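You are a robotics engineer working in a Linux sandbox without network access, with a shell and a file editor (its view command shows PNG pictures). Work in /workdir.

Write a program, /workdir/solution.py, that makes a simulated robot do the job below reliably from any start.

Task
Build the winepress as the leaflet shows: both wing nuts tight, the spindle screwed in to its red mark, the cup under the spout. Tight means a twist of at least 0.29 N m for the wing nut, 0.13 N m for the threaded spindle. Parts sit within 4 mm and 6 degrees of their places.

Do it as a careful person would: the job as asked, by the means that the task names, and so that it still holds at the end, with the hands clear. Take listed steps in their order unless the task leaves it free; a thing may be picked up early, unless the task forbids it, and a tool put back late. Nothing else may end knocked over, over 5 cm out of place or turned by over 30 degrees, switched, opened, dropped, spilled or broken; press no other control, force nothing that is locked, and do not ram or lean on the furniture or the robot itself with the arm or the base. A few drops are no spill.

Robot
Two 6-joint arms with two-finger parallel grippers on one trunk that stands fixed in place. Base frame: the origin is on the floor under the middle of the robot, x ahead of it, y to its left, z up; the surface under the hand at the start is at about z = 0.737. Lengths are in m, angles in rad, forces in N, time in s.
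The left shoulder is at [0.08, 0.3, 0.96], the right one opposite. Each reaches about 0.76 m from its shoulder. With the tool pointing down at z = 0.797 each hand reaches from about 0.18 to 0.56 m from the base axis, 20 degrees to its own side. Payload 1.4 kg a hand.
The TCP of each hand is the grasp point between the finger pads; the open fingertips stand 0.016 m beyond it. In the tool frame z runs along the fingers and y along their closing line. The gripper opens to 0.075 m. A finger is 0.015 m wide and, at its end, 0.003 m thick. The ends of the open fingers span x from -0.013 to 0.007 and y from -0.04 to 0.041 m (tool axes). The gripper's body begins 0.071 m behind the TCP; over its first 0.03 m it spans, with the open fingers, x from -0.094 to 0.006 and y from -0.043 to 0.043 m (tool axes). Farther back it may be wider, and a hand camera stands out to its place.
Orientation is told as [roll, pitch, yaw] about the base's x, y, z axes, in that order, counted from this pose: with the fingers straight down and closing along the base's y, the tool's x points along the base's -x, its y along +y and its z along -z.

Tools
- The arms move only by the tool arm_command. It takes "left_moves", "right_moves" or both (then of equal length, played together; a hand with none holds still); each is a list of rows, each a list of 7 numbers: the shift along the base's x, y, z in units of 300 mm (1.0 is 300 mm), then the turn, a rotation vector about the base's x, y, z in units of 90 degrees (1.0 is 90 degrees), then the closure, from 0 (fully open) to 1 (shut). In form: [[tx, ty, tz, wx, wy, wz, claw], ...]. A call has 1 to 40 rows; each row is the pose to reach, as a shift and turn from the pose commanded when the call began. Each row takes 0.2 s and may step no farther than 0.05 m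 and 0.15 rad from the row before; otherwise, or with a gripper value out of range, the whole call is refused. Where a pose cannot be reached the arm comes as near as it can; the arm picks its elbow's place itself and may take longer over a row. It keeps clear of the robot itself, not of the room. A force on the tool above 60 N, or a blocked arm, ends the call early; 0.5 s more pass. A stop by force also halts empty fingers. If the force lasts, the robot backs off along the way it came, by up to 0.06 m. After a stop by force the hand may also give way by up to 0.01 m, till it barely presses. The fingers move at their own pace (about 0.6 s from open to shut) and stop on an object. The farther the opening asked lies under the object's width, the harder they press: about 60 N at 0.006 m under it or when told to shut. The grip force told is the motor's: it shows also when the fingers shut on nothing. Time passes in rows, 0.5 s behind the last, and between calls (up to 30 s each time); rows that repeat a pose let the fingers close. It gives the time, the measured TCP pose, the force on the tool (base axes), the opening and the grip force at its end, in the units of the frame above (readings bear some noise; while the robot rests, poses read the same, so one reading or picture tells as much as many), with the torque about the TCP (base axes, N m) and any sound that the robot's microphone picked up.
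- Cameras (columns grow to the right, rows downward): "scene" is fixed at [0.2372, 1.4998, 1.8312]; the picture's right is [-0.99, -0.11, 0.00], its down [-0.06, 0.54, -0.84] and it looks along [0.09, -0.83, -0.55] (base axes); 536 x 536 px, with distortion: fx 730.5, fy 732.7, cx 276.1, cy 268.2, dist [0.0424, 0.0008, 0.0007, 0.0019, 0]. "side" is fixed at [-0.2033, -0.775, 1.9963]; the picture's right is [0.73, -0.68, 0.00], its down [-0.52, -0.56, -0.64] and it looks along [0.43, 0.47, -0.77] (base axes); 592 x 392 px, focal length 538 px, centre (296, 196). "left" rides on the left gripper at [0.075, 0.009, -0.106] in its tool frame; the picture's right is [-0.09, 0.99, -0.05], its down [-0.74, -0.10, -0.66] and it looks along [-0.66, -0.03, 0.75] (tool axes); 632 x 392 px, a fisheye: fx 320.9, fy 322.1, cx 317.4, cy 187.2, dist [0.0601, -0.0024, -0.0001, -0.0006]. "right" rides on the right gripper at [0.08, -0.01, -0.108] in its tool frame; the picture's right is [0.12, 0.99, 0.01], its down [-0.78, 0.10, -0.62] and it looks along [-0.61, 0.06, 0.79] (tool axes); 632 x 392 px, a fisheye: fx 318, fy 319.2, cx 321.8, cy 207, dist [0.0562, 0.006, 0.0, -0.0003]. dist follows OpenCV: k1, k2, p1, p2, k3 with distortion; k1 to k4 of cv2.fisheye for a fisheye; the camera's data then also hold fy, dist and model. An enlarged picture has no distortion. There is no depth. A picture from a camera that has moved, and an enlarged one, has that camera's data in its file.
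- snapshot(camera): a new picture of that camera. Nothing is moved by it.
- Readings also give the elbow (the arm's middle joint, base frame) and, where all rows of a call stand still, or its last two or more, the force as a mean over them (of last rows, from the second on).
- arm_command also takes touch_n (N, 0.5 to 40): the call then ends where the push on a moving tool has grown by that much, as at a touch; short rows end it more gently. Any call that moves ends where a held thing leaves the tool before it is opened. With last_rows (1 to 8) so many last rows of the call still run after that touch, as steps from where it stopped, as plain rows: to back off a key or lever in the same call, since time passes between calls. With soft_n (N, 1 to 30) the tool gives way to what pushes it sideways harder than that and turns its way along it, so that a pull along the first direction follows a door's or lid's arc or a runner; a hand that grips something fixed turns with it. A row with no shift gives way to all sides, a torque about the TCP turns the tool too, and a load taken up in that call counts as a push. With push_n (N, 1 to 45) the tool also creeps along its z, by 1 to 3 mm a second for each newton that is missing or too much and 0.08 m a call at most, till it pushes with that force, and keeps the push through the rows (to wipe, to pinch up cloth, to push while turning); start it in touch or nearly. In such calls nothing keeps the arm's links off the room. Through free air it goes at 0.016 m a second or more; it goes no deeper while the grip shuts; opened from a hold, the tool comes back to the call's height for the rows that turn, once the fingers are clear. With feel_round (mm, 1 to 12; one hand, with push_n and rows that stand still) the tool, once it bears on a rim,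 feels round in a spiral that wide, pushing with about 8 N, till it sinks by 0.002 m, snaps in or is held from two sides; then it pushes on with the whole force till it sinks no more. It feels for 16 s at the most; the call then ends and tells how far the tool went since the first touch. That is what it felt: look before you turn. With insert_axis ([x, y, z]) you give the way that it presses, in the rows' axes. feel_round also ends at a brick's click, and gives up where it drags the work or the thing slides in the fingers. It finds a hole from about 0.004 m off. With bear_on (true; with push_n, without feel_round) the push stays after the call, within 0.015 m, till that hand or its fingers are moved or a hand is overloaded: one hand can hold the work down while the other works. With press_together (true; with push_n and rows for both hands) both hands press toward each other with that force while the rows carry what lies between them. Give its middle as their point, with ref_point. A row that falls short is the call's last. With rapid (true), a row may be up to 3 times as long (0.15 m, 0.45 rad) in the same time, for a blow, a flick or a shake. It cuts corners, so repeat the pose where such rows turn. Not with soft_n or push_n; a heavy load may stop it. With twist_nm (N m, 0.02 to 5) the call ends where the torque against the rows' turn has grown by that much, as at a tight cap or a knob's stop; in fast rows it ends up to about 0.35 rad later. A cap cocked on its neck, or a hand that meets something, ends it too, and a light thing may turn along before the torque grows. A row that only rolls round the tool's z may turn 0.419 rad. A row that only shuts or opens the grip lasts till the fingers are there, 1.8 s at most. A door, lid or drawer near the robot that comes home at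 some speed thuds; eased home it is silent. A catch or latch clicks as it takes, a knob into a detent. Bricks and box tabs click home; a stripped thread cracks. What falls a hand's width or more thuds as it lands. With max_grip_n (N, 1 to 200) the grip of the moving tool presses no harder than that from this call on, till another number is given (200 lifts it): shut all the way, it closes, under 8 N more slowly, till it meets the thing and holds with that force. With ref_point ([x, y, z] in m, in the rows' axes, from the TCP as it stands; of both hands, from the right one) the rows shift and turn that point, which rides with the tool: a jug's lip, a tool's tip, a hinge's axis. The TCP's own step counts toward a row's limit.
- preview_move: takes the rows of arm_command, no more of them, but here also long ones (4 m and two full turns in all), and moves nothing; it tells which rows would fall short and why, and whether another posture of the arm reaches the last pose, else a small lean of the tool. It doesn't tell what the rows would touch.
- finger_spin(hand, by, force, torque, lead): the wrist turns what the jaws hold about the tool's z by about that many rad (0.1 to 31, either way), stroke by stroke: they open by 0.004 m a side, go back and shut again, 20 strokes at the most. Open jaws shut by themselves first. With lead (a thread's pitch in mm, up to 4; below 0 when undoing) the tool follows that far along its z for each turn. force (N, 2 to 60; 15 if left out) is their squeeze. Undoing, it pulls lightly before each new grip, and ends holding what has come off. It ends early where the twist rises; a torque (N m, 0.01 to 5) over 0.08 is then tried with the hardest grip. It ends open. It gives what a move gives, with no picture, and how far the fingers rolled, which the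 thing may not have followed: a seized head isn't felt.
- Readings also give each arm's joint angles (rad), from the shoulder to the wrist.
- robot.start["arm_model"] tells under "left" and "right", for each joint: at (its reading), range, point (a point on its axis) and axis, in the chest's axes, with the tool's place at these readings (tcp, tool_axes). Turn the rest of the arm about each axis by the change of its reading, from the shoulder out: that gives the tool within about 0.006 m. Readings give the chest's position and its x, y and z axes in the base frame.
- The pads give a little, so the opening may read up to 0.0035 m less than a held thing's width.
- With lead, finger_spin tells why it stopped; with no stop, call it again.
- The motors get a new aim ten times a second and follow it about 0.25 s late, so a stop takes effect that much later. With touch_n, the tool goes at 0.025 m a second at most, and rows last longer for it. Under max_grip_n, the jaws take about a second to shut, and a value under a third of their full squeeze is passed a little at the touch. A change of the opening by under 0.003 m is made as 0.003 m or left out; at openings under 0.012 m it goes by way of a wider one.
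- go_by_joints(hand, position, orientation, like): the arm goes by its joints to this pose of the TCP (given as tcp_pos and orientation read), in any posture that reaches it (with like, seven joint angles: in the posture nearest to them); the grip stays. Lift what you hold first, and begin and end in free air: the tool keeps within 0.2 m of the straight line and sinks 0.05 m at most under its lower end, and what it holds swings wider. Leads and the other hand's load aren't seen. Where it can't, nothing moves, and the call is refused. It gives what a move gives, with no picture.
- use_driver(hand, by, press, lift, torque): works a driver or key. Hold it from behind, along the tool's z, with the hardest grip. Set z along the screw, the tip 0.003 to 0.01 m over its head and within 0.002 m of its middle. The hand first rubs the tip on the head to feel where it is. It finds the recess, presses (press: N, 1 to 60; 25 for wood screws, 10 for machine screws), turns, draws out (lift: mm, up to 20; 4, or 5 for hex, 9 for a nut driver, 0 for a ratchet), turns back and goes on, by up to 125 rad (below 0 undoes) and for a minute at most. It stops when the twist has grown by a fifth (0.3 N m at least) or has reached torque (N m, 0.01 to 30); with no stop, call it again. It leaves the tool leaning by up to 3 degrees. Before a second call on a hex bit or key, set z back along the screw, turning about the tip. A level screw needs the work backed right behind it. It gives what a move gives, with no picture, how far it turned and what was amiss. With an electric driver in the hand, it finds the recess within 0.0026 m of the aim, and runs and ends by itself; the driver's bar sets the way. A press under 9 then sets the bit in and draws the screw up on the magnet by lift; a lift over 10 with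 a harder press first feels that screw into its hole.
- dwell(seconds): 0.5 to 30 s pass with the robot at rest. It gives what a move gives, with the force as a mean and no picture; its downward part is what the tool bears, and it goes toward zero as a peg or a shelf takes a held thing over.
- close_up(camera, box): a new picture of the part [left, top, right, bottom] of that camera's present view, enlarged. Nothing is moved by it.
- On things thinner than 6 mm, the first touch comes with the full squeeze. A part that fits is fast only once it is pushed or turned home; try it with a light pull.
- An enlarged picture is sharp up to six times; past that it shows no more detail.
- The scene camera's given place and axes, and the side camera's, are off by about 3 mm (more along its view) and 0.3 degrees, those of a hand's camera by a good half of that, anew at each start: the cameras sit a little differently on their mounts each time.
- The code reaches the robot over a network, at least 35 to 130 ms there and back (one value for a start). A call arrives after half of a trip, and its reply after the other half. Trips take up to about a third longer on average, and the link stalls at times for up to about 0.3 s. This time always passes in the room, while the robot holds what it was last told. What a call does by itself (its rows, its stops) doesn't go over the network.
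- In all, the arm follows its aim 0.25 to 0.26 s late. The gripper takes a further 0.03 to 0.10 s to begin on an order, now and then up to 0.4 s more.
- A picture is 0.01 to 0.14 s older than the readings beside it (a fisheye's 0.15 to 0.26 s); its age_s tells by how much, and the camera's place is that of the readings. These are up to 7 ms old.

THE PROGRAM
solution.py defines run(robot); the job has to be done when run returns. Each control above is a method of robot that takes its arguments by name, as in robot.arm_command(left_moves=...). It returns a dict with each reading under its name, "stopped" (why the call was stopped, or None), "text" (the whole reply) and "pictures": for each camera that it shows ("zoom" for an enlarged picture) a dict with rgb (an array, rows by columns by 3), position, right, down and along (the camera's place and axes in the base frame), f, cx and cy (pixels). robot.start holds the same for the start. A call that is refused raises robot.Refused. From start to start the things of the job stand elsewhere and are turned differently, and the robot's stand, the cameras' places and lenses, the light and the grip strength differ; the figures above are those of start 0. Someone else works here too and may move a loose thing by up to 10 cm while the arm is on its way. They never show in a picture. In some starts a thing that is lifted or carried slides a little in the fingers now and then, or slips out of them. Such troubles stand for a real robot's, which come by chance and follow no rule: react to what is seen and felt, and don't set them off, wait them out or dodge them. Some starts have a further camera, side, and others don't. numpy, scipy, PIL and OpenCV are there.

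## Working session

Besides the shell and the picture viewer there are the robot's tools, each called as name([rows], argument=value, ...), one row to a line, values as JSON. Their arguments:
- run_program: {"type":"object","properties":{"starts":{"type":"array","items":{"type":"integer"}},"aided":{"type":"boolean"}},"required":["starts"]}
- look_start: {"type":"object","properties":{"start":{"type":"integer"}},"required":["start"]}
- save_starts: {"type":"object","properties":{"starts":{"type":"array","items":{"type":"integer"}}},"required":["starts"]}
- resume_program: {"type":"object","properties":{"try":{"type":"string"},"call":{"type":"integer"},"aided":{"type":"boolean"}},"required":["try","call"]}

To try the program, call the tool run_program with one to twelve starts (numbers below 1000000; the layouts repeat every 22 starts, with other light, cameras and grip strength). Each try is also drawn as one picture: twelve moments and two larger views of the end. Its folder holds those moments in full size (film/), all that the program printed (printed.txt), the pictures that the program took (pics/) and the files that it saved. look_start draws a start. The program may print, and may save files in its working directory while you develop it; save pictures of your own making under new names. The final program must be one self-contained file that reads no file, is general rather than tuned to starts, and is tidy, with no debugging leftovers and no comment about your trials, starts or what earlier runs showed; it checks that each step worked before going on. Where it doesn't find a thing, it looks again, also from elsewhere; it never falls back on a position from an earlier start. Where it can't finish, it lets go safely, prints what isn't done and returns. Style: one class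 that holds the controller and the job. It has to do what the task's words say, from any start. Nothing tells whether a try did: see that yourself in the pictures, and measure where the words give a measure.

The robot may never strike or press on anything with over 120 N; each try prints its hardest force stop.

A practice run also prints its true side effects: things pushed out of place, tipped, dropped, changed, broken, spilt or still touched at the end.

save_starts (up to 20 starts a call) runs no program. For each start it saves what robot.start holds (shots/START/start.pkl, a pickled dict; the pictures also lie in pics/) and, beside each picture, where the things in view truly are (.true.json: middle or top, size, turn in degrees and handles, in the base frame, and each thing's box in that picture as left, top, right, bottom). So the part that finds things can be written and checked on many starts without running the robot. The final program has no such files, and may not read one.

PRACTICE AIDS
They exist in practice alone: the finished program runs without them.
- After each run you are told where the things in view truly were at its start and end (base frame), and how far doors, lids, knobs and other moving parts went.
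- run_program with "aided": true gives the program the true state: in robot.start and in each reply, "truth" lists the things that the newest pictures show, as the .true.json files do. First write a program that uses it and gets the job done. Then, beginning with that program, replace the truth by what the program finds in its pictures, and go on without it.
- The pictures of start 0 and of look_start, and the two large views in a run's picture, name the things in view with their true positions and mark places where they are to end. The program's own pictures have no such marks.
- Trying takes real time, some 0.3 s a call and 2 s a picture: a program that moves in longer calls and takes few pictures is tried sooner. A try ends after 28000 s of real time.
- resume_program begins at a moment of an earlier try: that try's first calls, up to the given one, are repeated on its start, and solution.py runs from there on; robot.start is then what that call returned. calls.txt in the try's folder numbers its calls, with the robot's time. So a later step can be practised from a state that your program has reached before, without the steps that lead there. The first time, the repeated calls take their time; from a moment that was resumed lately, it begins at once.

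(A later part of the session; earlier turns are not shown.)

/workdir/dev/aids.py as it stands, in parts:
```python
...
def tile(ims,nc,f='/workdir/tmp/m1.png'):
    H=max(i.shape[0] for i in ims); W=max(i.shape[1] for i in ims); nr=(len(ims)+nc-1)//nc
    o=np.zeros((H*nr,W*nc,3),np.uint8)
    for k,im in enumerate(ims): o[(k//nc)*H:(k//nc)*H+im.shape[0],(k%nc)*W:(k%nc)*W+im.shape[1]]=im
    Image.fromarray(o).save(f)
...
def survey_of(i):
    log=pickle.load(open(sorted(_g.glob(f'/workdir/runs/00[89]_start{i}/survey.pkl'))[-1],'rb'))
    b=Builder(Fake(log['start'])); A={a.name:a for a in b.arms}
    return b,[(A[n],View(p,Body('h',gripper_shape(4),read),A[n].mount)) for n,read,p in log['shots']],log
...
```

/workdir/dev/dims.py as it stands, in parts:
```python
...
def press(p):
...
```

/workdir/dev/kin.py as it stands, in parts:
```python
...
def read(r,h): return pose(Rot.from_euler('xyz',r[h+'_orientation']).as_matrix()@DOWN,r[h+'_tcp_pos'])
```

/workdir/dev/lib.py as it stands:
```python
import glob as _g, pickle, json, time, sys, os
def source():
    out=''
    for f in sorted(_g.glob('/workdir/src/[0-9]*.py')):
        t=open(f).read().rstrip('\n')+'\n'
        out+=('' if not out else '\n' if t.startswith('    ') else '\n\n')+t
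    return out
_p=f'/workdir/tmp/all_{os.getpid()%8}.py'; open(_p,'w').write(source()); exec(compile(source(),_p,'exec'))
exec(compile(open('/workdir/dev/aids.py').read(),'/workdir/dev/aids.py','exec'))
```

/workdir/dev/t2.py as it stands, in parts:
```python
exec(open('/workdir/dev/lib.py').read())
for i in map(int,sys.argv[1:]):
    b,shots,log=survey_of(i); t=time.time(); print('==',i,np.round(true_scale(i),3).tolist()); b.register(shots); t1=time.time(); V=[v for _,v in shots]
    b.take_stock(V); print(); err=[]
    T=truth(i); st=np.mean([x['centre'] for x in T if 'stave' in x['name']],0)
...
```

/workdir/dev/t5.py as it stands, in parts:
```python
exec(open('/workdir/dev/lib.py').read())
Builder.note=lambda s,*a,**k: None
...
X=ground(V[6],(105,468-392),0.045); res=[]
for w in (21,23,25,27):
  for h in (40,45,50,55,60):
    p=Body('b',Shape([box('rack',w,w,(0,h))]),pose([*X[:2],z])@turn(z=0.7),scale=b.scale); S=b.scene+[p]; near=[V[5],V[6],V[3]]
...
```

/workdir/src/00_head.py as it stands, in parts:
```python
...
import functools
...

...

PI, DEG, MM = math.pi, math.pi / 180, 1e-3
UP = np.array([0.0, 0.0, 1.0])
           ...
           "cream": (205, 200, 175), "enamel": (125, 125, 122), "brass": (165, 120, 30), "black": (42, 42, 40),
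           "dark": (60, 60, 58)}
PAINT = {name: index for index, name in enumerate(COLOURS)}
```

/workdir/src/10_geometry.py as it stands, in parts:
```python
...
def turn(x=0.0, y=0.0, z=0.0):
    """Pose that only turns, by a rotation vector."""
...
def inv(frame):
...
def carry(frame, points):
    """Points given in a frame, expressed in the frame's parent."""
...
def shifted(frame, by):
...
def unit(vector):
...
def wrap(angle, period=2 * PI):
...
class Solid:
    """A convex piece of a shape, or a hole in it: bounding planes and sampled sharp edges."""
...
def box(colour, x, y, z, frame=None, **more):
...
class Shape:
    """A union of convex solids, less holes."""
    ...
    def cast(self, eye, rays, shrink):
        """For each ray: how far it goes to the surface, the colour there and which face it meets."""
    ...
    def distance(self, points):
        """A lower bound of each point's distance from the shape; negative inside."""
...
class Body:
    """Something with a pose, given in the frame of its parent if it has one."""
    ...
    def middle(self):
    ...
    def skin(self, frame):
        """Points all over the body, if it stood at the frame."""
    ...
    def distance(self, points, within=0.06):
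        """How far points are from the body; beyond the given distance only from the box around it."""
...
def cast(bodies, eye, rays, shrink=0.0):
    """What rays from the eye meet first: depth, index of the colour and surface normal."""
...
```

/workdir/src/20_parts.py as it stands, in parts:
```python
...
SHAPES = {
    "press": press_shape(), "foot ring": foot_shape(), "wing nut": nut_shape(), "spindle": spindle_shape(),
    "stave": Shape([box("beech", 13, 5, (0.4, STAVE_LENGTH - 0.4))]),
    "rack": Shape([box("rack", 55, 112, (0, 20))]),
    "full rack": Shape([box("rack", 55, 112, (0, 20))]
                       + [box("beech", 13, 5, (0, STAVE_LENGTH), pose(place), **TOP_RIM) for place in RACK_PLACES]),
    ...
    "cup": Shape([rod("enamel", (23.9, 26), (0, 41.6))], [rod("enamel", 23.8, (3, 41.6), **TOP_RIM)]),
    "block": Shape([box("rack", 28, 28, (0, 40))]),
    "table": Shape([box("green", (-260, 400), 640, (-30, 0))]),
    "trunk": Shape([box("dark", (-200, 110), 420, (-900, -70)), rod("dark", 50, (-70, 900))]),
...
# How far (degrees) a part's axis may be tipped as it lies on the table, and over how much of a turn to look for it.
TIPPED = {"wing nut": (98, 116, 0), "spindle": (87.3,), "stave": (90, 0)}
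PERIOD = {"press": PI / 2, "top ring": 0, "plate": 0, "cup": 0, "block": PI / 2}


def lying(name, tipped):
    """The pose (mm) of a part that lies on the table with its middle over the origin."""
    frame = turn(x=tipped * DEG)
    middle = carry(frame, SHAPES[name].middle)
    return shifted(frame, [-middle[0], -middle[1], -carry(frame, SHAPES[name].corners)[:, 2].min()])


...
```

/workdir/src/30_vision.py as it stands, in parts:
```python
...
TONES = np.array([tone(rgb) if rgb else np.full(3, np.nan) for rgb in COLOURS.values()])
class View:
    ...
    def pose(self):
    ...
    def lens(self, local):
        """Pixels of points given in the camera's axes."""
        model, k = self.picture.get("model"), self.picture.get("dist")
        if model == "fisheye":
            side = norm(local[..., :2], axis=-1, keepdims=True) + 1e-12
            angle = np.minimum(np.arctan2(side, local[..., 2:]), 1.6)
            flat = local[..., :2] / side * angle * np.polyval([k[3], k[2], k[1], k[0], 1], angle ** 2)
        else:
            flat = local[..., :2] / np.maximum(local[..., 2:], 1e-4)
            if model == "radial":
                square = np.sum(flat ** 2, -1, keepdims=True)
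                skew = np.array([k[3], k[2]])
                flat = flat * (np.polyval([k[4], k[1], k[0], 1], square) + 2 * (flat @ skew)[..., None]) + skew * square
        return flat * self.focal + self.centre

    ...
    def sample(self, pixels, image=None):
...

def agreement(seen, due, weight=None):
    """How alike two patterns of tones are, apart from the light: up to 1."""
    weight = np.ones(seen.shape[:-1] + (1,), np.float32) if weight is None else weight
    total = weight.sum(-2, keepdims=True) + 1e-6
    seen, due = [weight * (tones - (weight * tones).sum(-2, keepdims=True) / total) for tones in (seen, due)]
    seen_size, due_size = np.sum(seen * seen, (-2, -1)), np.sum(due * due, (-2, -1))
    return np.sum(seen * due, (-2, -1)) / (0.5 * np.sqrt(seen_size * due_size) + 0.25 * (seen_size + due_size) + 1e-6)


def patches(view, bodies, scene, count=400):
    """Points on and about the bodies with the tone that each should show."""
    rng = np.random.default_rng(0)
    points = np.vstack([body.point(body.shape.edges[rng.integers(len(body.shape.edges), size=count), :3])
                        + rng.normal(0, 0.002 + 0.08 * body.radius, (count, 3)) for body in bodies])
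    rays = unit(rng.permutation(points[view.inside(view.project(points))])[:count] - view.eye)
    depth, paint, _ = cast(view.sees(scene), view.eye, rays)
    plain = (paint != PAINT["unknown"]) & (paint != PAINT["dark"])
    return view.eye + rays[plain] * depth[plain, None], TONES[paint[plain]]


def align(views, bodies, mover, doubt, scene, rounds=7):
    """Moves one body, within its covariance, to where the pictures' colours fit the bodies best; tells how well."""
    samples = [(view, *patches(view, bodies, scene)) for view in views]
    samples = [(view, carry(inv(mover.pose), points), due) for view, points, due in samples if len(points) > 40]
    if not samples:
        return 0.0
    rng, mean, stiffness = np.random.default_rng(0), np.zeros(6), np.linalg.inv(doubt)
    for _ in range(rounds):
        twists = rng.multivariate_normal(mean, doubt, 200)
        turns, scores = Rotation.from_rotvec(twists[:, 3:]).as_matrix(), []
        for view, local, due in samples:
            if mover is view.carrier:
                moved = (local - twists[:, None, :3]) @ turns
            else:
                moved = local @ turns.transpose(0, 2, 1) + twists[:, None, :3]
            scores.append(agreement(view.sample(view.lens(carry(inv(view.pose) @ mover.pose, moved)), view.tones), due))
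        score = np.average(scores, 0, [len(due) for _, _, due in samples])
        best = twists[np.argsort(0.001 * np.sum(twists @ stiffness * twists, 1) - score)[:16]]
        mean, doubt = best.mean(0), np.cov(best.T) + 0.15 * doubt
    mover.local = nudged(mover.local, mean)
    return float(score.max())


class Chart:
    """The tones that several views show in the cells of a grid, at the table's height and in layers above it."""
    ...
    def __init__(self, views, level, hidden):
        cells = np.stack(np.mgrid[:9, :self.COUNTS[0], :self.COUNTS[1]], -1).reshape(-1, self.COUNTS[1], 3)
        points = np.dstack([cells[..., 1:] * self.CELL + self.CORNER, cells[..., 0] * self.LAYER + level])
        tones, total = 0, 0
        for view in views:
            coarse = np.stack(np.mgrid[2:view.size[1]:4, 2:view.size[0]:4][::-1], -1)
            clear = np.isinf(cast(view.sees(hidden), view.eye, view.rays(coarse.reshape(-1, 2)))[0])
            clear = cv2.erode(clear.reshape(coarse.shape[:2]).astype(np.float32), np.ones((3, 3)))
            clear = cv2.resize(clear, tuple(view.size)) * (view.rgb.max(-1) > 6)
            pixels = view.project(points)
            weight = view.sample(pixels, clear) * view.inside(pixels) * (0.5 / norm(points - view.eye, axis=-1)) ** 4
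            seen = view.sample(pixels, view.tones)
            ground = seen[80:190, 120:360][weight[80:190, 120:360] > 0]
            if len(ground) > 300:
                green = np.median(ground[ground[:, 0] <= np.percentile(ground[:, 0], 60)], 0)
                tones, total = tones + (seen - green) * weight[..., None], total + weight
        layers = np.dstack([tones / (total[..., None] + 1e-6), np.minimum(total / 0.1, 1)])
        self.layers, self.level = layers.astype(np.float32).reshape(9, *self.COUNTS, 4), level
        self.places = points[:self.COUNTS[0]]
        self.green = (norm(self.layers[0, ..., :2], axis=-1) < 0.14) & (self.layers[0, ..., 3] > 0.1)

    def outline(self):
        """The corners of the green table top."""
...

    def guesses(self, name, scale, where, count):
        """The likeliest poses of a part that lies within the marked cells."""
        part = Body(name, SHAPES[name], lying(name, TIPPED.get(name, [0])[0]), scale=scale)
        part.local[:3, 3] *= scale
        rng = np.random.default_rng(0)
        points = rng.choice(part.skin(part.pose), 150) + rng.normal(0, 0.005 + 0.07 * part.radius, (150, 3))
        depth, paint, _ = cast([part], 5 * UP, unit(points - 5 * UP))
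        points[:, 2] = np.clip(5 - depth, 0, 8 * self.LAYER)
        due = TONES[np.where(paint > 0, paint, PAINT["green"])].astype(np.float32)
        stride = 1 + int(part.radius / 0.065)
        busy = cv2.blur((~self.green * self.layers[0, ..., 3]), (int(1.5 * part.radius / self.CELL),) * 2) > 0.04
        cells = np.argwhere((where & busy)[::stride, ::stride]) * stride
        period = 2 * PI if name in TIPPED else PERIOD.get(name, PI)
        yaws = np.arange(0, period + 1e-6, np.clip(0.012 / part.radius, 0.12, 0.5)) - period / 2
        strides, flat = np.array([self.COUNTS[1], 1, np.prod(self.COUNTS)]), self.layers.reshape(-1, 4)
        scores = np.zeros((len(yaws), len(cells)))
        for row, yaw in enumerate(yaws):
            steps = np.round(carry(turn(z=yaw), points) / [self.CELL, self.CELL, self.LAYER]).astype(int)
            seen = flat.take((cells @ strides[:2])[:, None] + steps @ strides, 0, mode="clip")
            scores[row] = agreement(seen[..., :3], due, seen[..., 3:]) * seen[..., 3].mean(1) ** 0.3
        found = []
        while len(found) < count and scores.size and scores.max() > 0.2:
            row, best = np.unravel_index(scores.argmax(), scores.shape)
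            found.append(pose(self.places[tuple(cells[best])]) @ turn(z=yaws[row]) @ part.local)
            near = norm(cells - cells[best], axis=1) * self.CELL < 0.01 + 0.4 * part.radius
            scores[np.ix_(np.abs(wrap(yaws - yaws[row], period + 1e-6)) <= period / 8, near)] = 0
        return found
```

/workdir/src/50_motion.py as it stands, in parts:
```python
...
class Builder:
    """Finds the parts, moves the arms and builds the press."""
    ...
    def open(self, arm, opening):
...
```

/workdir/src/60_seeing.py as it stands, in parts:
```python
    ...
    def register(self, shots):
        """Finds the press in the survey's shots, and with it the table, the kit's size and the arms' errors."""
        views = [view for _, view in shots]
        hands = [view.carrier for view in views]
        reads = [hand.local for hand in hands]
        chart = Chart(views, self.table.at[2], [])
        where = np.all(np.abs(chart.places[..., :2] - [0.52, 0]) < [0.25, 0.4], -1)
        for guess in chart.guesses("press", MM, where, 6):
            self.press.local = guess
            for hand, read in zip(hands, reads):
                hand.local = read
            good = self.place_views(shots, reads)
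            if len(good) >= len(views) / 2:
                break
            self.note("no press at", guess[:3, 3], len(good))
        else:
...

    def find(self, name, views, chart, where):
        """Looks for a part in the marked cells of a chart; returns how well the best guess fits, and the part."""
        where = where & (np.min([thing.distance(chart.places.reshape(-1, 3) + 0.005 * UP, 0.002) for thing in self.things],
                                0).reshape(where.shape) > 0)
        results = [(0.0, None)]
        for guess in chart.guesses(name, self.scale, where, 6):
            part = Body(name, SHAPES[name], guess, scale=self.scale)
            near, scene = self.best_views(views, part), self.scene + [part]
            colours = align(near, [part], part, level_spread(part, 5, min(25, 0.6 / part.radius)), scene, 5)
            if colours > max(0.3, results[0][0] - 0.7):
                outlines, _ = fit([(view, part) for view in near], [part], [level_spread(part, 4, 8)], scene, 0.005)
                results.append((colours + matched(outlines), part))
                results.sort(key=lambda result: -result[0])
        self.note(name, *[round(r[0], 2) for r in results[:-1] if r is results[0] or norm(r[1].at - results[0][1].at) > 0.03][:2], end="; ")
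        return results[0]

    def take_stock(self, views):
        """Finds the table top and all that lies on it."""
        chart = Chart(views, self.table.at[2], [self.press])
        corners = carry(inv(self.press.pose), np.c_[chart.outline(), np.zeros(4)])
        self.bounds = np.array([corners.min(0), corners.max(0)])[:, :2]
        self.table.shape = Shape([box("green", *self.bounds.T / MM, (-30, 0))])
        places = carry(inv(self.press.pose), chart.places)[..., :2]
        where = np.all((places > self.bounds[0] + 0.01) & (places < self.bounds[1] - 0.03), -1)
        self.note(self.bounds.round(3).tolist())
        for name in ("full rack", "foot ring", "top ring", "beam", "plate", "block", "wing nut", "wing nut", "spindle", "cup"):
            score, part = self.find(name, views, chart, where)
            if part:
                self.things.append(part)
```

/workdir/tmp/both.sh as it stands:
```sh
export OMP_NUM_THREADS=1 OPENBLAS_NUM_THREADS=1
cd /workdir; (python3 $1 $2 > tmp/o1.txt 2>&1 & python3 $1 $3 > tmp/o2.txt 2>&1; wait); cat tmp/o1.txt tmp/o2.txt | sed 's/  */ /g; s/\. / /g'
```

```bash
cd /workdir && python3 - <<'EOF'
p='/workdir/src/30_vision.py'; s=open(p).read()
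a=s.index('def agreement'); b=s.index('def patches')
s=s[:a]+'''def moments(tones, weight=1.0):
    """Tones with their squares and a one, all weighted."""
    square = np.einsum("...k,...k", tones, tones)[..., None]
    return (np.concatenate([tones, square, np.ones_like(square)], -1) * weight).astype(np.float32)


def agreement(seen, due):
    """How alike each seen pattern of tones (as moments) is to the one due, apart from the light: up to 1."""
    sums = moments(due).T @ seen
    means = sums / (sums[:, 4:, 4:] + 1e-6)
    seen_mean, due_mean = means[:, 4, :3], means[:, :3, 4]
    both = np.trace(means[:, :3, :3], axis1=1, axis2=2) - np.sum(seen_mean * due_mean, 1)
    seen_size, due_size = means[:, 4, 3] - np.sum(seen_mean ** 2, 1), means[:, 3, 4] - np.sum(due_mean ** 2, 1)
    return both / np.sqrt(np.abs(due_size * (seen_size + 0.06 * due_size)) + 1e-7)


'''+s[b:]
s=s.replace("            scores.append(agreement(view.sample(view.lens(carry(inv(view.pose) @ mover.pose, moved)), view.tones), due))",
"""            pixels = view.lens(carry(inv(view.pose) @ mover.pose, moved).astype(np.float32))
            scores.append(agreement(moments(view.sample(pixels, view.tones)), due))""")
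s=s.replace('''            side = norm(local[..., :2], axis=-1, keepdims=True) + 1e-12
            angle = np.minimum(np.arctan2(side, local[..., 2:]), 1.6)
            flat = local[..., :2] / side * angle * np.polyval([k[3], k[2], k[1], k[0], 1], angle ** 2)''','''            side = np.hypot(local[..., :1], local[..., 1:2]) + 1e-12
            angle = np.minimum(np.arctan2(side, local[..., 2:]), 1.6)
            square = angle * angle
            flat = local[..., :2] * (angle / side * (1 + square * (k[0] + square * (k[1] + square * (k[2] + square * k[3])))))''')
s=s.replace('''        layers = np.dstack([tones / (total[..., None] + 1e-6), np.minimum(total / 0.1, 1)])
        self.layers, self.level = layers.astype(np.float32).reshape(9, *self.COUNTS, 4), level
        self.places = points[:self.COUNTS[0]]
        self.green = (norm(self.layers[0, ..., :2], axis=-1) < 0.14) & (self.layers[0, ..., 3] > 0.1)
''','''        tones, known, ground = tones / (total[..., None] + 1e-6), np.minimum(total / 0.1, 1), slice(self.COUNTS[0])
        self.moments, self.places = moments(tones, known[..., None]).reshape(-1, 5), points[ground]
        self.green = (norm(tones[ground, :, :2], axis=-1) < 0.14) & (known[ground] > 0.1)
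        self.taken = ~self.green & (known[ground] > 0.1)
''')
s=s.replace("cv2.blur((~self.green * self.layers[0, ..., 3]), ","cv2.blur(self.taken.astype(np.float32), ")
s=s.replace('''        strides, flat = np.array([self.COUNTS[1], 1, np.prod(self.COUNTS)]), self.layers.reshape(-1, 4)
''','''        strides = np.array([self.COUNTS[1], 1, np.prod(self.COUNTS)])
''').replace("seen = flat.take(","seen = self.moments.take(").replace("agreement(seen[..., :3], due, seen[..., 3:]) * seen[..., 3].mean(1) ** 0.3","agreement(seen, due) * seen[:, paint > 0, 4].mean(1) ** 0.3")
s=s.replace('''        due = TONES[np.where(paint > 0, paint, PAINT["green"])].astype(np.float32)
''','''        due = TONES[np.where(paint > 0, paint, PAINT["green"])]
''').replace('''        points[:, 2] = np.clip(5 - depth, 0, 8 * self.LAYER)
''','''        low = 5 - depth < 9.5 * self.LAYER
        points, paint = np.c_[points[low, :2], np.clip(5 - depth[low], 0, 8 * self.LAYER)], paint[low]
''').replace('''        points = rng.choice(part.skin(part.pose), 150) +''','''        skin = part.skin(part.pose)
        points = rng.choice(skin[skin[:, 2] < 9 * self.LAYER], 150) +''')
open(p,'w').write(s)
p='/workdir/src/20_parts.py'; s=open(p).read()
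s=s.replace('''    "table": Shape''','''    "leaflet": Shape([Solid("paper", *[[(0, 0), (215, 0), (160, 278)]] * 2, -223, 223, turn(x=PI / 2))]),
    "table": Shape''').replace('"press": PI / 2,','"press": PI / 2, "leaflet": PI / 2,')
open(p,'w').write(s)
p='/workdir/src/00_head.py'; s=open(p).read()
s=s.replace('"dark": (60','"paper": (215, 208, 200), "dark": (60')
open(p,'w').write(s)
p='/workdir/src/60_seeing.py'; s=open(p).read()
a=s.index('        where = where & (np.min'); b=s.index('        results = [(0.0')
s=s[:a]+'''        where, room = where.copy(), 0.4 * self.scale * (SHAPES[name].high - SHAPES[name].low)[:2].min()
        for thing in self.things:
            near = where & (norm(chart.places - thing.middle, axis=-1) < thing.radius + room)
            where[near] = thing.distance(chart.places[near] + 0.005 * UP, room) > room
'''+s[b:]
s=s.replace('''                results.sort(key=lambda result: -result[0])
''','''                results.sort(key=lambda result: -result[0])
            if results[0][0] > 1.3:
                break
''')
s=s.replace('''        self.note(self.bounds.round(3).tolist())
        for name in ("full rack",''','''        where &= np.min([norm((chart.places - arm.base)[..., :2], axis=-1) for arm in self.arms], 0) < 0.84
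        for name in ("leaflet", "full rack",''')
open(p,'w').write(s)
EOF
sed -i 's/(21,23,25,27)/(28,29,30,31,32)/; s/(40,45,50,55,60)/(32,35,38,41)/; s/^import cProfile.*//; s/^cProfile.*//' dev/t5.py; python3 dev/t5.py | tail -1
```

```text
[(1.21, 28, 35), (1.17, 28, 38), (1.16, 28, 32), (1.15, 29, 32), (1.14, 29, 35)]
```

```bash
cd /workdir && python3 - <<'EOF'
p='/workdir/src/20_parts.py'; s=open(p).read()
s=s.replace('box("rack", 28, 28, (0, 40))','box("rack", 28, 28, (0, 36))').replace('"stave": (90, 0)}','"stave": (90, 0), "block": (0, 90)}').replace(', "block": PI / 2}',', "wing nut": 2 * PI, "spindle": 2 * PI}')
open(p,'w').write(s)
p='/workdir/src/30_vision.py'; s=open(p).read()
s=s.replace("def guesses(self, name, scale, where, count):","def guesses(self, name, tipped, scale, where, count):").replace("lying(name, TIPPED.get(name, [0])[0])","lying(name, tipped)").replace("2 * PI if name in TIPPED else PERIOD","PERIOD")
s=s.replace("found.append(pose(self.places[tuple(cells[best])]) @ turn(z=yaws[row]) @ part.local)","found.append((scores.max(), pose(self.places[tuple(cells[best])]) @ turn(z=yaws[row]) @ part.local))").replace("The likeliest poses of a part","The likeliest (score, pose) pairs of a part")
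open(p,'w').write(s)
p='/workdir/src/60_seeing.py'; s=open(p).read()
s=s.replace('for guess in chart.guesses("press", MM,','for _, guess in chart.guesses("press", 0, MM,')
s=s.replace('''        for guess in chart.guesses(name, self.scale, where, 6):
''','''        guesses = [guess for tipped in TIPPED.get(name, [0]) for guess in chart.guesses(name, tipped, self.scale, where, 6)]
        for _, guess in sorted(guesses, key=lambda guess: -guess[0])[:8]:
''')
open(p,'w').write(s)
EOF
bash tmp/both.sh dev/t2.py "0 1 2 3 4 5 6" "7 8 9 10 11 12 13"
```

```text
== 0 [0.977, 0.737]
press 10 [0.5175, -0.0556, 0.7381] 2.9 0.9758 0.59 [ 2 -0 -7 -68 23 22.] [ -2 -0 -6 -42 7 -6.]
leaflet 1.12 0.65; full rack 1.31; foot ring 1.33; top ring 1.57; beam 0.81 0.61; plate 1.39; block 0.63 0.53; wing nut 1.43; wing nut 1.47; spindle 1.07 0.79; cup 0.7 0.53; 
err foot 4 top 4 plat 2 beam 629 cup 819 wing 4 full 3 4+10s
== 1 [1.046, 0.743]
press 10 [0.5914, 0.0115, 0.7429] -5.6 1.0479 0.63 [ -3 1 -10 -31 -14 82.] [ 1 1 4 -46 24 0.]
leaflet; full rack 1.47; foot ring 1.33 0.98; top ring 1.6; beam 1.51; plate 1.41; block 0.74 0.64; wing nut 1.36 1.1; wing nut 1.11 1.04; spindle 1.29 0.96; cup 1.37; 
err foot 5 top 4 plat 1 beam 3 cup 3 wing 4 full 2 5+12s
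== 2 [1.046, 0.736]
press 10 [0.5862, -0.0761, 0.7296] -6.5 1.0541 0.57 [ -9 1 -8 74 -45 62.] [ 1 1 0 68 -13 -18.]
leaflet; full rack 1.38; foot ring 1.34; top ring 1.49; beam 1.33; plate 1.31; block 0.6 0.59; wing nut 1.42; wing nut 1.49; spindle 0.88 0.86; cup 0.97 0.69; 
err foot 3 top 2 plat 4 beam 2 cup 2 wing 1 full 2 5+10s
== 3 [1.014, 0.743]
press 10 [0.6092, -0.1042, 0.7378] 0.1 1.0222 0.57 [ -1 1 -1 4 -6 -24.] [-0 1 -1 59 -1 12.]
leaflet 0.8; full rack 1.24; foot ring 1.35; top ring 1.48; beam 1.35 0.7; plate 1.3; block 0.76 0.69; wing nut 0.95 0.77; wing nut 0.79 0.66; spindle 1.04 0.68; cup 0.93 0.84; 
err foot 2 top 2 plat 4 beam 3 cup 46 wing 6 full 2 4+12s
== 4 [0.995, 0.73]
press 10 [0.5982, -0.0074, 0.7272] 5.5 0.9949 0.63 [-3 0 -9 8 -1 -2.] [ -2 1 4 -25 -10 67.]
leaflet 0.99; full rack 1.3; foot ring 1.06 0.95; top ring 1.61; beam 1.55; plate 1.32; block 0.6 0.6; wing nut 1.33 1.29; wing nut 1.29 0.95; spindle 1.23 0.83; cup 1.09; 
err foot 7 top 4 plat 2 beam 4 cup 1 wing 4 full 2 5+13s
== 5 [1.009, 0.73]
press 10 [0.5385, 0.0042, 0.7302] -0.2 1.0093 0.53 [-3 -0 -7 53 -6 3.] [ -0 0 -1 -74 7 -7.]
leaflet 0.75 0.5; full rack 1.12; foot ring 1.38; top ring 1.48; beam 1.27; plate 1.15; block 1.04 0.54; wing nut 1.38; wing nut 1.45; spindle 0.84 0.81; cup 1.05; 
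err foot 5 top 5 plat 3 beam 4 cup 3 wing 3 full 3 5+11s
== 6 [0.981, 0.745]
press 10 [0.5944, -0.0666, 0.7403] 2.7 0.983 0.62 [ -2 1 -1 -11 -24 2.] [ -0 0 -3 -6 -3 -47.]
leaflet 1.3; full rack 1.47; foot ring 1.05 0.97; top ring 1.59; beam 1.22; plate 1.44; block 0.75 0.63; wing nut 1.44; wing nut 1.45; spindle 0.87 0.75; cup 1.31; 
err foot 4 top 4 plat 3 beam 1 cup 3 wing 2 full 2 5+11s
== 7 [1.0, 0.743]
press 6 [0.5521, 0.1217, 0.7377] 5.2 1.0107 0.59 [ 2 -1 4 -11 18 -24.] [-1 -0 -2 12 11 45.]
leaflet 0.63; full rack 1.4; foot ring 1.19 0.94; top ring 1.58; beam 1.14 0.69; plate 1.32; block 0.67 0.63; wing nut 1.01 0.98; wing nut 0.98 0.57; spindle 1.01 0.76; cup 1.21; 
err foot 4 top 2 plat 5 beam 4 cup 2 wing 2 full 2 4+15s
== 8 [1.065, 0.733]
press 9 [0.5998, 0.0265, 0.7299] 2.7 1.0695 0.6 [-2 1 -4 36 -2 60.] [ -0 1 -4 -20 -3 41.]
leaflet; full rack 1.35; foot ring 1.31; top ring 1.58; beam 1.38; plate 1.3; block 0.71 0.6; wing nut 1.27 1.03; wing nut 1.03 0.59; spindle 1.15 0.88; cup 1.22; 
err foot 3 top 4 plat 2 beam 2 cup 2 wing 1 full 2 5+12s
== 9 [1.046, 0.734]
no press at [ 0.56 -0.01 0.74] 0
no press at [ 0.58 -0.39 0.74] 0
no press at [0.49 0.34 0.74] 0
press 9 [0.5632, 0.0075, 0.7321] 6.0 1.0478 0.6 [ -6 1 -16 1 -49 -22.] [ -4 0 4 -10 -52 45.]
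leaflet 0.81; full rack 1.37; foot ring 1.34; top ring 1.51; beam 1.46; plate 1.29; block 0.64 0.61; wing nut 1.34; wing nut 1.27 0.82; spindle 1.02 0.91; cup 1.12; 
err foot 3 top 4 plat 3 beam 1 cup 2 wing 2 full 3 8+11s
== 10 [0.991, 0.731]
press 10 [0.6142, 0.0002, 0.7287] -2.9 0.9886 0.61 [ -1 0 -2 -29 -13 40.] [-0 0 -1 1 7 65.]
leaflet; full rack 1.37; foot ring 1.3 0.92; top ring 1.56; beam 1.61; plate 1.24; block 0.61 0.61; wing nut 1.45; wing nut 1.28 1.03; spindle 1.2 0.85; cup 1.24; 
err foot 6 top 4 plat 4 beam 2 cup 2 wing 1 full 3 5+13s
== 11 [0.986, 0.747]
press 10 [0.5355, -0.0799, 0.745] 4.2 0.9876 0.62 [ -3 1 6 -7 -1 -20.] [ 7 1 -2 -3 48 12.]
leaflet 1.02 0.78; full rack 1.48; foot ring 1.35 0.98; top ring 1.63; beam 1.27 0.86; plate 1.41; block 0.62 0.62; wing nut 1.45; wing nut 1.41; spindle 1.12 0.87; cup 1.23; 
err foot 4 top 2 plat 1 beam 4 cup 3 wing 3 full 2 5+11s
== 12 [0.977, 0.745]
press 9 [0.4557, -0.0352, 0.7424] 1.5 0.981 0.63 [-1 0 -9 45 14 23.] [ -1 0 -2 7 -7 -68.]
leaflet 1.26; full rack 1.35; foot ring 1.44; top ring 1.43; beam 1.5; plate 1.36; block 0.57 0.55; wing nut 1.3; wing nut 1.15 0.76; spindle 1.14 0.77; cup 1.33; 
err foot 1 top 1 plat 3 beam 1 cup 1 wing 1 full 2 4+11s
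== 13 [0.968, 0.741]
press 10 [0.5108, -0.0425, 0.7365] -3.1 0.9794 0.6 [ 5 0 -26 136 34 -2.] [ -7 1 7 -75 -26 30.]
leaflet 1.23; full rack 1.43; foot ring 1.34 0.91; top ring 1.52; beam 1.53; plate 1.27; block 1.45 0.65; wing nut 1.41; wing nut 0.99 0.97; spindle 0.85 0.66; cup 1.2; 
err foot 3 top 5 plat 7 beam 3 cup 2 wing 1 full 3 4+11s
```

```bash
cd /workdir && cat > dev/t6.py <<'EOF'
exec(open('/workdir/dev/lib.py').read())
Builder.note=lambda s,*a,**k: None
ims=[]
for i in map(int,sys.argv[2:]):
    b,shots,log=survey_of(i); b.register(shots); V=[v for _,v in shots]; got={}
    g0=Chart.guesses
    def g(s,name,t,sc,where,count):
        r=g0(s,name,t,sc,where,count); got.setdefault(name,(s,where,r)); return r
    Chart.guesses=g; b.take_stock(V); Chart.guesses=g0
    c,where,r=got[sys.argv[1]]; m=c.moments.reshape(9,280,500,5)[1]; t=m[...,:3]/(m[...,4:]+1e-6)+TONES[PAINT['green']]
    rgb=np.exp(t@np.linalg.inv(np.array([[1, 0.4, 0.12], [-1, 0.4, 0.12], [0, -0.8, 0.12]])))-10
    im=cv2.resize(np.clip(rgb*m[...,4:]*(0.6+0.4*where[...,None]),0,255).astype(np.uint8),None,fx=2,fy=2)
    for k,(sc,T) in enumerate(r): cv2.putText(im,f'.{sc*100:.0f}',tuple(((T[:2,3]-c.CORNER)/c.CELL*2).astype(int)[::-1].tolist()),0,0.4,(255,255,0))
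    for p in b.things: cv2.putText(im,'.'+p.name[:4],tuple(((p.middle[:2]-c.CORNER)/c.CELL*2).astype(int)[::-1].tolist()),0,0.4,(0,0,255))
    ims.append(im[80:,120:900])
tile(ims,2)
EOF
OMP_NUM_THREADS=1 python3 dev/t6.py block 0 3 7 2
```

```text
(no output)
```

View /workdir/tmp/m1.png

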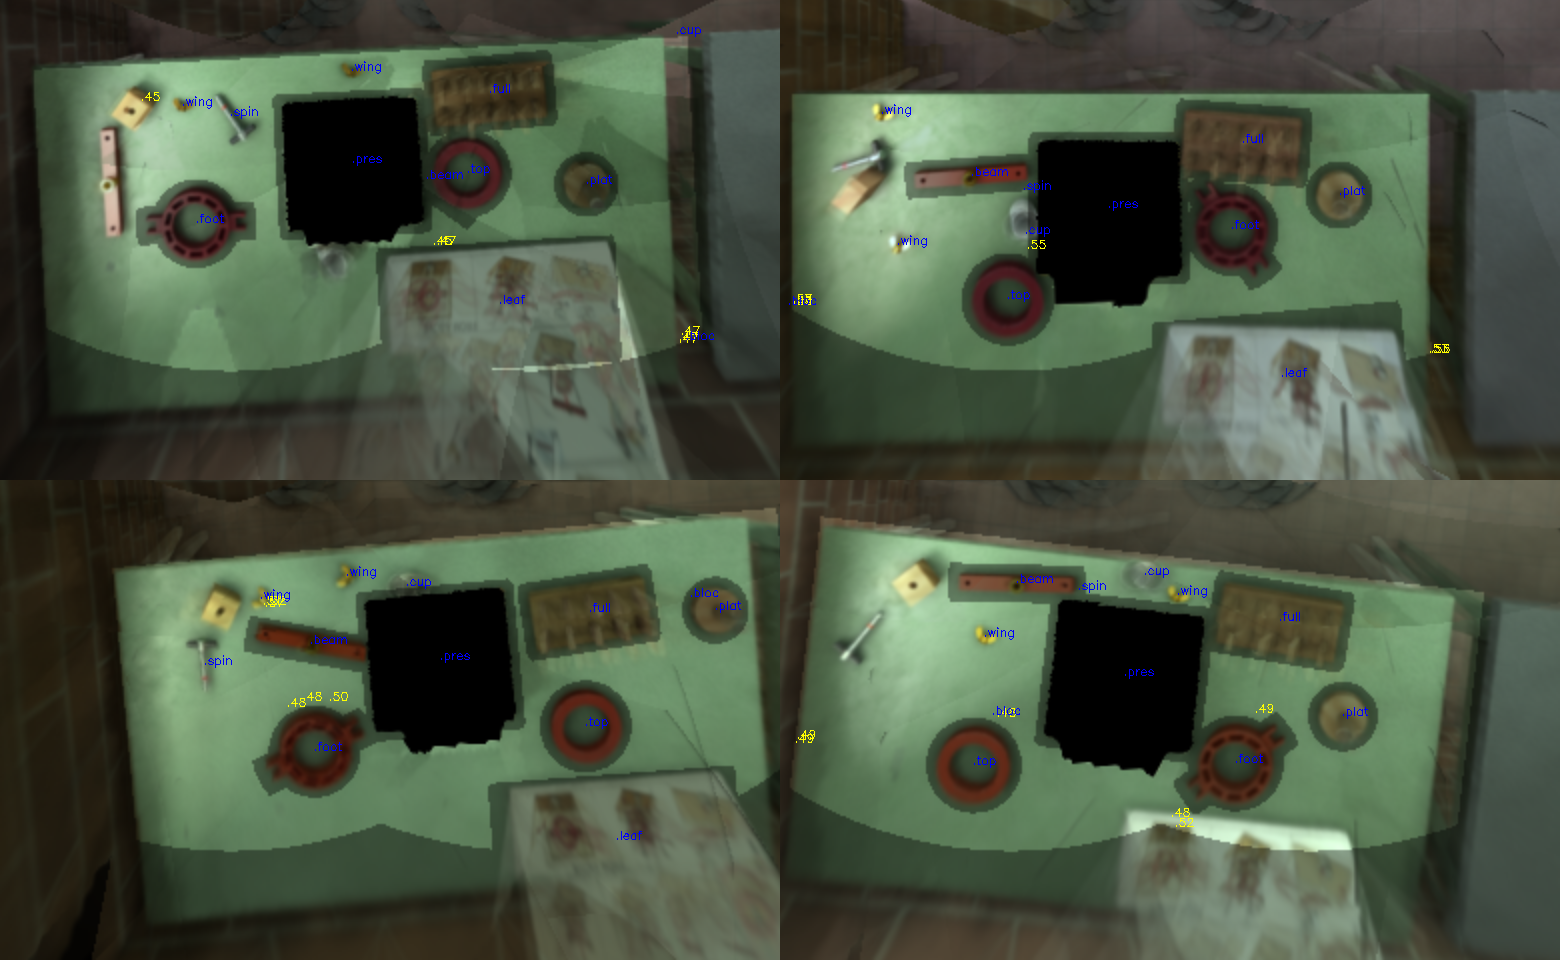

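```bash
cd /workdir && cat > dev/t7.py <<'EOF'
exec(open('/workdir/dev/lib.py').read())
for name in ('block','beam','spindle','leaflet','cup'):
    part = Body(name, SHAPES[name], lying(name, TIPPED.get(name,[0])[0])); part.local[:3, 3] *= MM
    rng = np.random.default_rng(0); skin = part.skin(part.pose)
    points = rng.choice(skin[skin[:, 2] < 0.09], 150) + rng.normal(0, 0.005 + 0.07 * part.radius, (150, 3))
    depth, paint, _ = cast([part], 5 * UP, unit(points - 5 * UP)); print(name,len(skin),(paint>0).sum(),np.unique((5-depth).round(3))[:6])
EOF
python3 dev/t7.py; sed -n '/def guesses/,$p' src/30_vision.py | sed -n 10,18p
```

```text
block 40 51 [-inf 0.04]
beam 90 76 [-inf 0.01 0.01 0.01 0.02]
spindle 29 74 [-inf 0.01 0.01 0.01 0.01 0.01]
leaflet 263 70 [-inf 0.   0.01 0.01 0.01 0.01]
cup 52 79 [-inf 0.   0.04]
        points, paint = np.c_[points[low, :2], np.clip(5 - depth[low], 0, 8 * self.LAYER)], paint[low]
        due = TONES[np.where(paint > 0, paint, PAINT["green"])]
        stride = 1 + int(part.radius / 0.065)
        busy = cv2.blur(self.taken.astype(np.float32), (int(1.5 * part.radius / self.CELL),) * 2) > 0.04
        cells = np.argwhere((where & busy)[::stride, ::stride]) * stride
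        period = PERIOD.get(name, PI)
        yaws = np.arange(0, period + 1e-6, np.clip(0.012 / part.radius, 0.12, 0.5)) - period / 2
        strides = np.array([self.COUNTS[1], 1, np.prod(self.COUNTS)])
        scores = np.zeros((len(yaws), len(cells)))
```

```bash
cd /workdir && python3 - <<'EOF'
p='/workdir/src/30_vision.py'; s=open(p).read()
s=s[:s.index("        tones, known, ground = tones /")]+'''        shape = (9, *self.COUNTS, -1)
        self.tones, self.known = (tones / (total[..., None] + 1e-6)).reshape(shape), np.minimum(total / 0.1, 1).reshape(shape)
        self.places = points[:self.COUNTS[0]]
        self.green = (norm(self.tones[0], axis=-1) < 0.15) & (self.known[0, ..., 0] > 0.1)
        self.open = np.ones(self.COUNTS, bool)  # the cells that are still to be searched

    def top(self):
        """Places on the green table top."""
        mask = cv2.morphologyEx(self.green.astype(np.uint8), cv2.MORPH_OPEN, np.ones((9, 9), np.uint8))
        _, labels, stats, middles = cv2.connectedComponentsWithStats(mask)
        large = (stats[:, cv2.CC_STAT_AREA] > 600) & (np.abs(middles[:, 0] * self.CELL + self.CORNER[1]) < 0.7)
        return self.places[large[labels] & (mask > 0)]

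    def erase(self, cells):
        self.open &= ~cells
        self.known[:, cells] = 0

    def under(self, body, margin):
        """The cells that a body covers."""
        cells = norm(self.places - body.middle, axis=-1) < body.radius + margin
        cells[cells] = body.distance(self.places[cells] + 0.006 * UP, margin) < margin
        return cells

    def guesses(self, name, tipped, scale, count):
        """The likeliest (score, pose) pairs of a part that lies in the open cells."""
        part = Body(name, SHAPES[name], lying(name, tipped, scale), scale=scale)
        rng, skin = np.random.default_rng(0), part.skin(part.pose)
        points = rng.choice(skin[skin[:, 2] < 0.085], 150) + rng.normal(0, 0.005 + 0.08 * part.radius, (150, 3))
        depth, paint, _ = cast([part], 5 * UP, unit(points - 5 * UP))
        low = depth > 4.905
        points, paint = points[low], paint[low]
        layers = np.round(np.clip((5 - depth[low]) / self.LAYER, 0, 8)).astype(int)
        due = TONES[np.where(paint > 0, paint, PAINT["green"])]
        # Beside the part, the table shows in at least one of the layers up to the part's height.
        greenest = norm(self.tones[:layers.max() + 1], axis=-1).argmin(0)[None, ..., None]
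        seen = moments(self.tones, self.known)
        seen = np.r_[seen, np.take_along_axis(seen, greenest, 0)].reshape(-1, 5)
        layers[paint == 0] = 9
        stride = 1 + int(part.radius / 0.065)
        busy = cv2.blur(self.known[0, ..., 0] * ~self.green, (int(1.5 * part.radius / self.CELL),) * 2) > 0.03
        cells = np.argwhere((self.open & busy)[::stride, ::stride]) * stride
        period = PERIOD.get(name, PI)
        yaws = np.arange(0, period + 1e-6, np.clip(0.012 / part.radius, 0.12, 0.5)) - period / 2
        scores, strides = np.zeros((len(yaws), len(cells))), np.array([self.COUNTS[1], 1])
        for row, yaw in enumerate(yaws):
            steps = np.round(carry(turn(z=yaw), points)[:, :2] / self.CELL).astype(int) @ strides
            pattern = seen.take((cells @ strides)[:, None] + steps + layers * self.green.size, 0, mode="clip")
            scores[row] = agreement(pattern, due) * pattern[:, paint > 0, 4].mean(1) ** 0.4
        found = []
        while len(found) < count and scores.size and scores.max() > 0.2:
            row, best = np.unravel_index(scores.argmax(), scores.shape)
            found.append((scores.max(), pose(self.places[tuple(cells[best])]) @ turn(z=yaws[row]) @ part.local))
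            near = norm(cells - cells[best], axis=1) * self.CELL < 0.01 + 0.4 * part.radius
            scores[np.ix_(np.abs(wrap(yaws - yaws[row], period + 1e-6)) <= period / 8, near)] = 0
        return found
'''
open(p,'w').write(s)
p='/workdir/src/20_parts.py'; s=open(p).read()
s=s.replace('''def lying(name, tipped):
    """The pose (mm) of''','''def lying(name, tipped, scale):
    """The pose of''').replace("shifted(frame, [-middle[0], -middle[1], -carry(frame, SHAPES[name].corners)[:, 2].min()])","shifted(frame, -scale * np.r_[middle[:2], carry(frame, SHAPES[name].corners)[:, 2].min()])")
s=s.replace("    middle = carry(frame, SHAPES[name].middle)\n","    middle = carry(frame, SHAPES[name].middle) * (name != \"leaflet\")\n")
open(p,'w').write(s)
p='/workdir/src/60_seeing.py'; s=open(p).read()
s=s.replace('''        where = np.all(np.abs(chart.places[..., :2] - [0.52, 0]) < [0.25, 0.4], -1)
''','''        chart.open = np.all(np.abs(chart.places[..., :2] - [0.52, 0]) < [0.25, 0.33], -1)
''').replace('MM, where, 6)','MM, 8)')
a=s.index('    def find(self'); b=s.index('        results = [(0.0')
s=s[:a]+'''    def find(self, name, views, chart):
        """Looks for a part in the open cells of a chart; returns how well the best guess fits, and the part."""
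'''+s[b:].replace("self.scale, where, 6","self.scale, 6")
s=s[:s.index("        corners = carry(inv(self.press.pose), np.c_[chart.outline()")]+'''        self.bounds = np.percentile(carry(inv(self.press.pose), chart.top())[:, :2], [0.2, 99.8], axis=0)
        self.table.shape = Shape([box("green", *self.bounds.T / MM, (-30, 0))])
        places = carry(inv(self.press.pose), chart.places)[..., :2]
        chart.erase(np.any((places < self.bounds[0]) | (places > self.bounds[1]), -1) | chart.under(self.press, 0.003))
        self.note(self.bounds.round(3).tolist(), end="")
        for name in ("leaflet", "full rack", "foot ring", "top ring", "beam", "plate", "block", "cup", "wing nut", "wing nut", "spindle"):
            score, part = self.find(name, views, chart)
            if part:
                self.things.append(part)
                chart.erase(chart.under(part, 0.008))
'''
open(p,'w').write(s)
p='/workdir/dev/t6.py'; s=open(p).read()
s=s.replace("sc,where,count","sc,count").replace("(s,where,r)","(s,s.open.copy(),r)").replace("m=c.moments.reshape(9,280,500,5)[1]; t=m[...,:3]/(m[...,4:]+1e-6)","t=c.tones[1]").replace("rgb*m[...,4:]*","rgb*")
open(p,'w').write(s)
EOF
sed -i 's/^\( *\)self.note("press", len(good).*/\1self.note("press", len(good), self.press.at.round(3).tolist(), round(self.scale \/ MM, 3))/' src/60_seeing.py
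bash tmp/both.sh dev/t2.py "0 1 2 3 4 5 6" "7 8 9 10 11 12 13" | grep -v '^press 10' | sed 's/wing nut/nut/g; s/ ring//g; s/full //g'
```

```text
== 0 [0.977, 0.737]
[[-0.259, -0.57], [0.45, 0.635]]leaflet 1.15; rack 1.31; foot 1.33; top 1.57; beam 0.93; plate 1.38; block 1.27 0.7; cup 1.28 0.7; nut 1.35; nut 1.43; spindle 1.07 0.7; 
err foot 4 top 4 plat 2 beam 5 cup 2 wing 4 3 4+11s
== 1 [1.046, 0.743]
[[-0.268, -0.633], [0.442, 0.637]]leaflet 1.01 0.48; rack 1.47; foot 1.33; top 1.6; beam 1.51; plate 1.4; block 1.51; cup 1.38; nut 1.36 1.11; nut 1.11; spindle 1.29 0.89; 
err foot 5 top 4 plat 2 beam 3 cup 3 wing 4 2 5+9s
== 2 [1.046, 0.736]
[[-0.272, -0.633], [0.445, 0.643]]leaflet 0.81 0.52; rack 1.38; foot 1.34; top 1.5; beam 1.33; plate 1.31; block 0.69 0.68; cup 1.0 0.98; nut 1.41; nut 1.42; spindle 0.95 0.86; 
err foot 3 top 2 plat 4 beam 2 cup 2 wing 1 2 5+11s
== 3 [1.014, 0.743]
[[-0.265, -0.628], [0.442, 0.64]]leaflet 1.3; rack 1.24; foot 1.35; top 1.52; beam 1.32; plate 1.3; block 0.71 0.66; cup 1.24 0.87; nut 1.06; nut 0.92 0.8; spindle 1.0 0.9; 
err foot 2 top 2 plat 4 beam 3 cup 4 wing 6 2 5+13s
== 4 [0.995, 0.73]
[[-0.264, -0.632], [0.442, 0.637]]leaflet 1.04 0.5; rack 1.31; foot 1.32; top 1.61; beam 1.55; plate 1.32; block 1.42 0.68; cup 1.08 0.97; nut 1.36; nut 1.29; spindle 1.23 0.87; 
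err foot 7 top 4 plat 2 beam 4 cup 1 wing 3 2 5+11s
== 5 [1.009, 0.73]
no press at [ 0.54 -0 0.74] 0
[[-0.262, -0.628], [0.443, 0.635]]leaflet 0.97 0.62; rack 1.13; foot 1.38; top 1.48; beam 1.27; plate 1.14; block 1.07 0.68; cup 1.05 0.91; nut 1.37; nut 1.45; spindle 0.89 0.72; 
err foot 4 top 5 plat 3 beam 4 cup 3 wing 3 3 7+11s
== 6 [0.981, 0.745]
[[-0.263, -0.631], [0.438, 0.638]]leaflet 1.29; rack 1.47; foot 1.33; top 1.59; beam 1.22; plate 1.44; block 0.85 0.75; cup 1.3; nut 1.44; nut 1.45; spindle 0.86 0.85; 
err foot 4 top 4 plat 3 beam 1 cup 3 wing 2 2 4+9s
== 7 [1.0, 0.743]
[[-0.266, -0.633], [0.446, 0.639]]leaflet 0.6; rack 1.4; foot 1.36; top 1.58; beam 1.39; plate 1.32; block 0.76 0.68; cup 1.06 0.99; nut 1.41; nut 1.15; spindle 1.1 0.88; 
err foot 3 top 1 plat 5 beam 3 cup 537 wing 2 1 4+10s
== 8 [1.065, 0.733]
press 9 [0.6, 0.027, 0.73] 1.07
[[-0.267, -0.631], [0.44, 0.637]]leaflet 0.92 0.77; rack 1.35; foot 1.31; top 1.58; beam 1.38; plate 1.3; block 1.35 0.66; cup 1.22 0.92; nut 1.27; nut 0.9; spindle 1.15; 
err foot 3 top 4 plat 2 beam 2 cup 2 wing 1 2 4+10s
== 9 [1.046, 0.734]
press 8 [0.563, 0.008, 0.733] 1.048
[[-0.264, -0.631], [0.446, 0.639]]leaflet 0.93 0.74; rack 1.31; foot 1.35; top 1.51; beam 1.43; plate 1.28; block 0.73 0.68; cup 1.09 0.9; nut 1.3; nut 1.32; spindle 1.03 0.93; 
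err foot 3 top 4 plat 3 beam 2 cup 2 wing 2 3 4+12s
== 10 [0.991, 0.731]
[[-0.266, -0.632], [0.439, 0.636]]leaflet 0.74 0.54; rack 1.35; foot 1.31; top 1.56; beam 1.61; plate 1.24; block 0.82 0.76; cup 1.24; nut 1.45; nut 1.28; spindle 1.2; 
err foot 5 top 4 plat 4 beam 2 cup 2 wing 1 3 5+11s
== 11 [0.986, 0.747]
press 9 [0.535, -0.079, 0.745] 0.987
[[-0.261, -0.634], [0.445, 0.637]]leaflet 0.6 0.49; rack 1.48; foot 1.3; top 1.57; beam 1.25; plate 1.4; block 0.74 0.69; cup 1.21 0.76; nut 1.45; nut 1.36; spindle 1.12 0.69; 
err foot 4 top 2 plat 2 beam 3 cup 3 wing 3 2 4+10s
== 12 [0.977, 0.745]
[[-0.258, -0.634], [0.451, 0.64]]leaflet 1.3; rack 1.43; foot 1.47; top 1.6; beam 1.49; plate 1.37; block 1.49; cup 1.26 0.9; nut 1.31; nut 1.15; spindle 1.14 0.73; 
err foot 1 top 1 plat 3 beam 1 cup 1 wing 1 2 4+9s
== 13 [0.968, 0.741]
[[-0.263, -0.64], [0.453, 0.645]]leaflet 1.24; rack 1.41; foot 1.34; top 1.52; beam 1.53; plate 1.26; block 1.46; cup 1.2 0.79; nut 1.41; nut 1.03; spindle 1.15 0.59; 
err foot 3 top 5 plat 7 beam 3 cup 2 wing 1 3 5+10s
```

```bash
cd /workdir && python3 - <<'EOF'
exec(open('/workdir/dev/lib.py').read())
ims=[]
for i in (2,3,5,6,7,9,10,11):
    im=np.array(Image.open(f'tmp/s{i}.png'))[392:392+230,0:300]; ims.append(cv2.resize(im,None,fx=1.3,fy=1.3))
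tile(ims,4)
EOF
```

```text
(no output)
```

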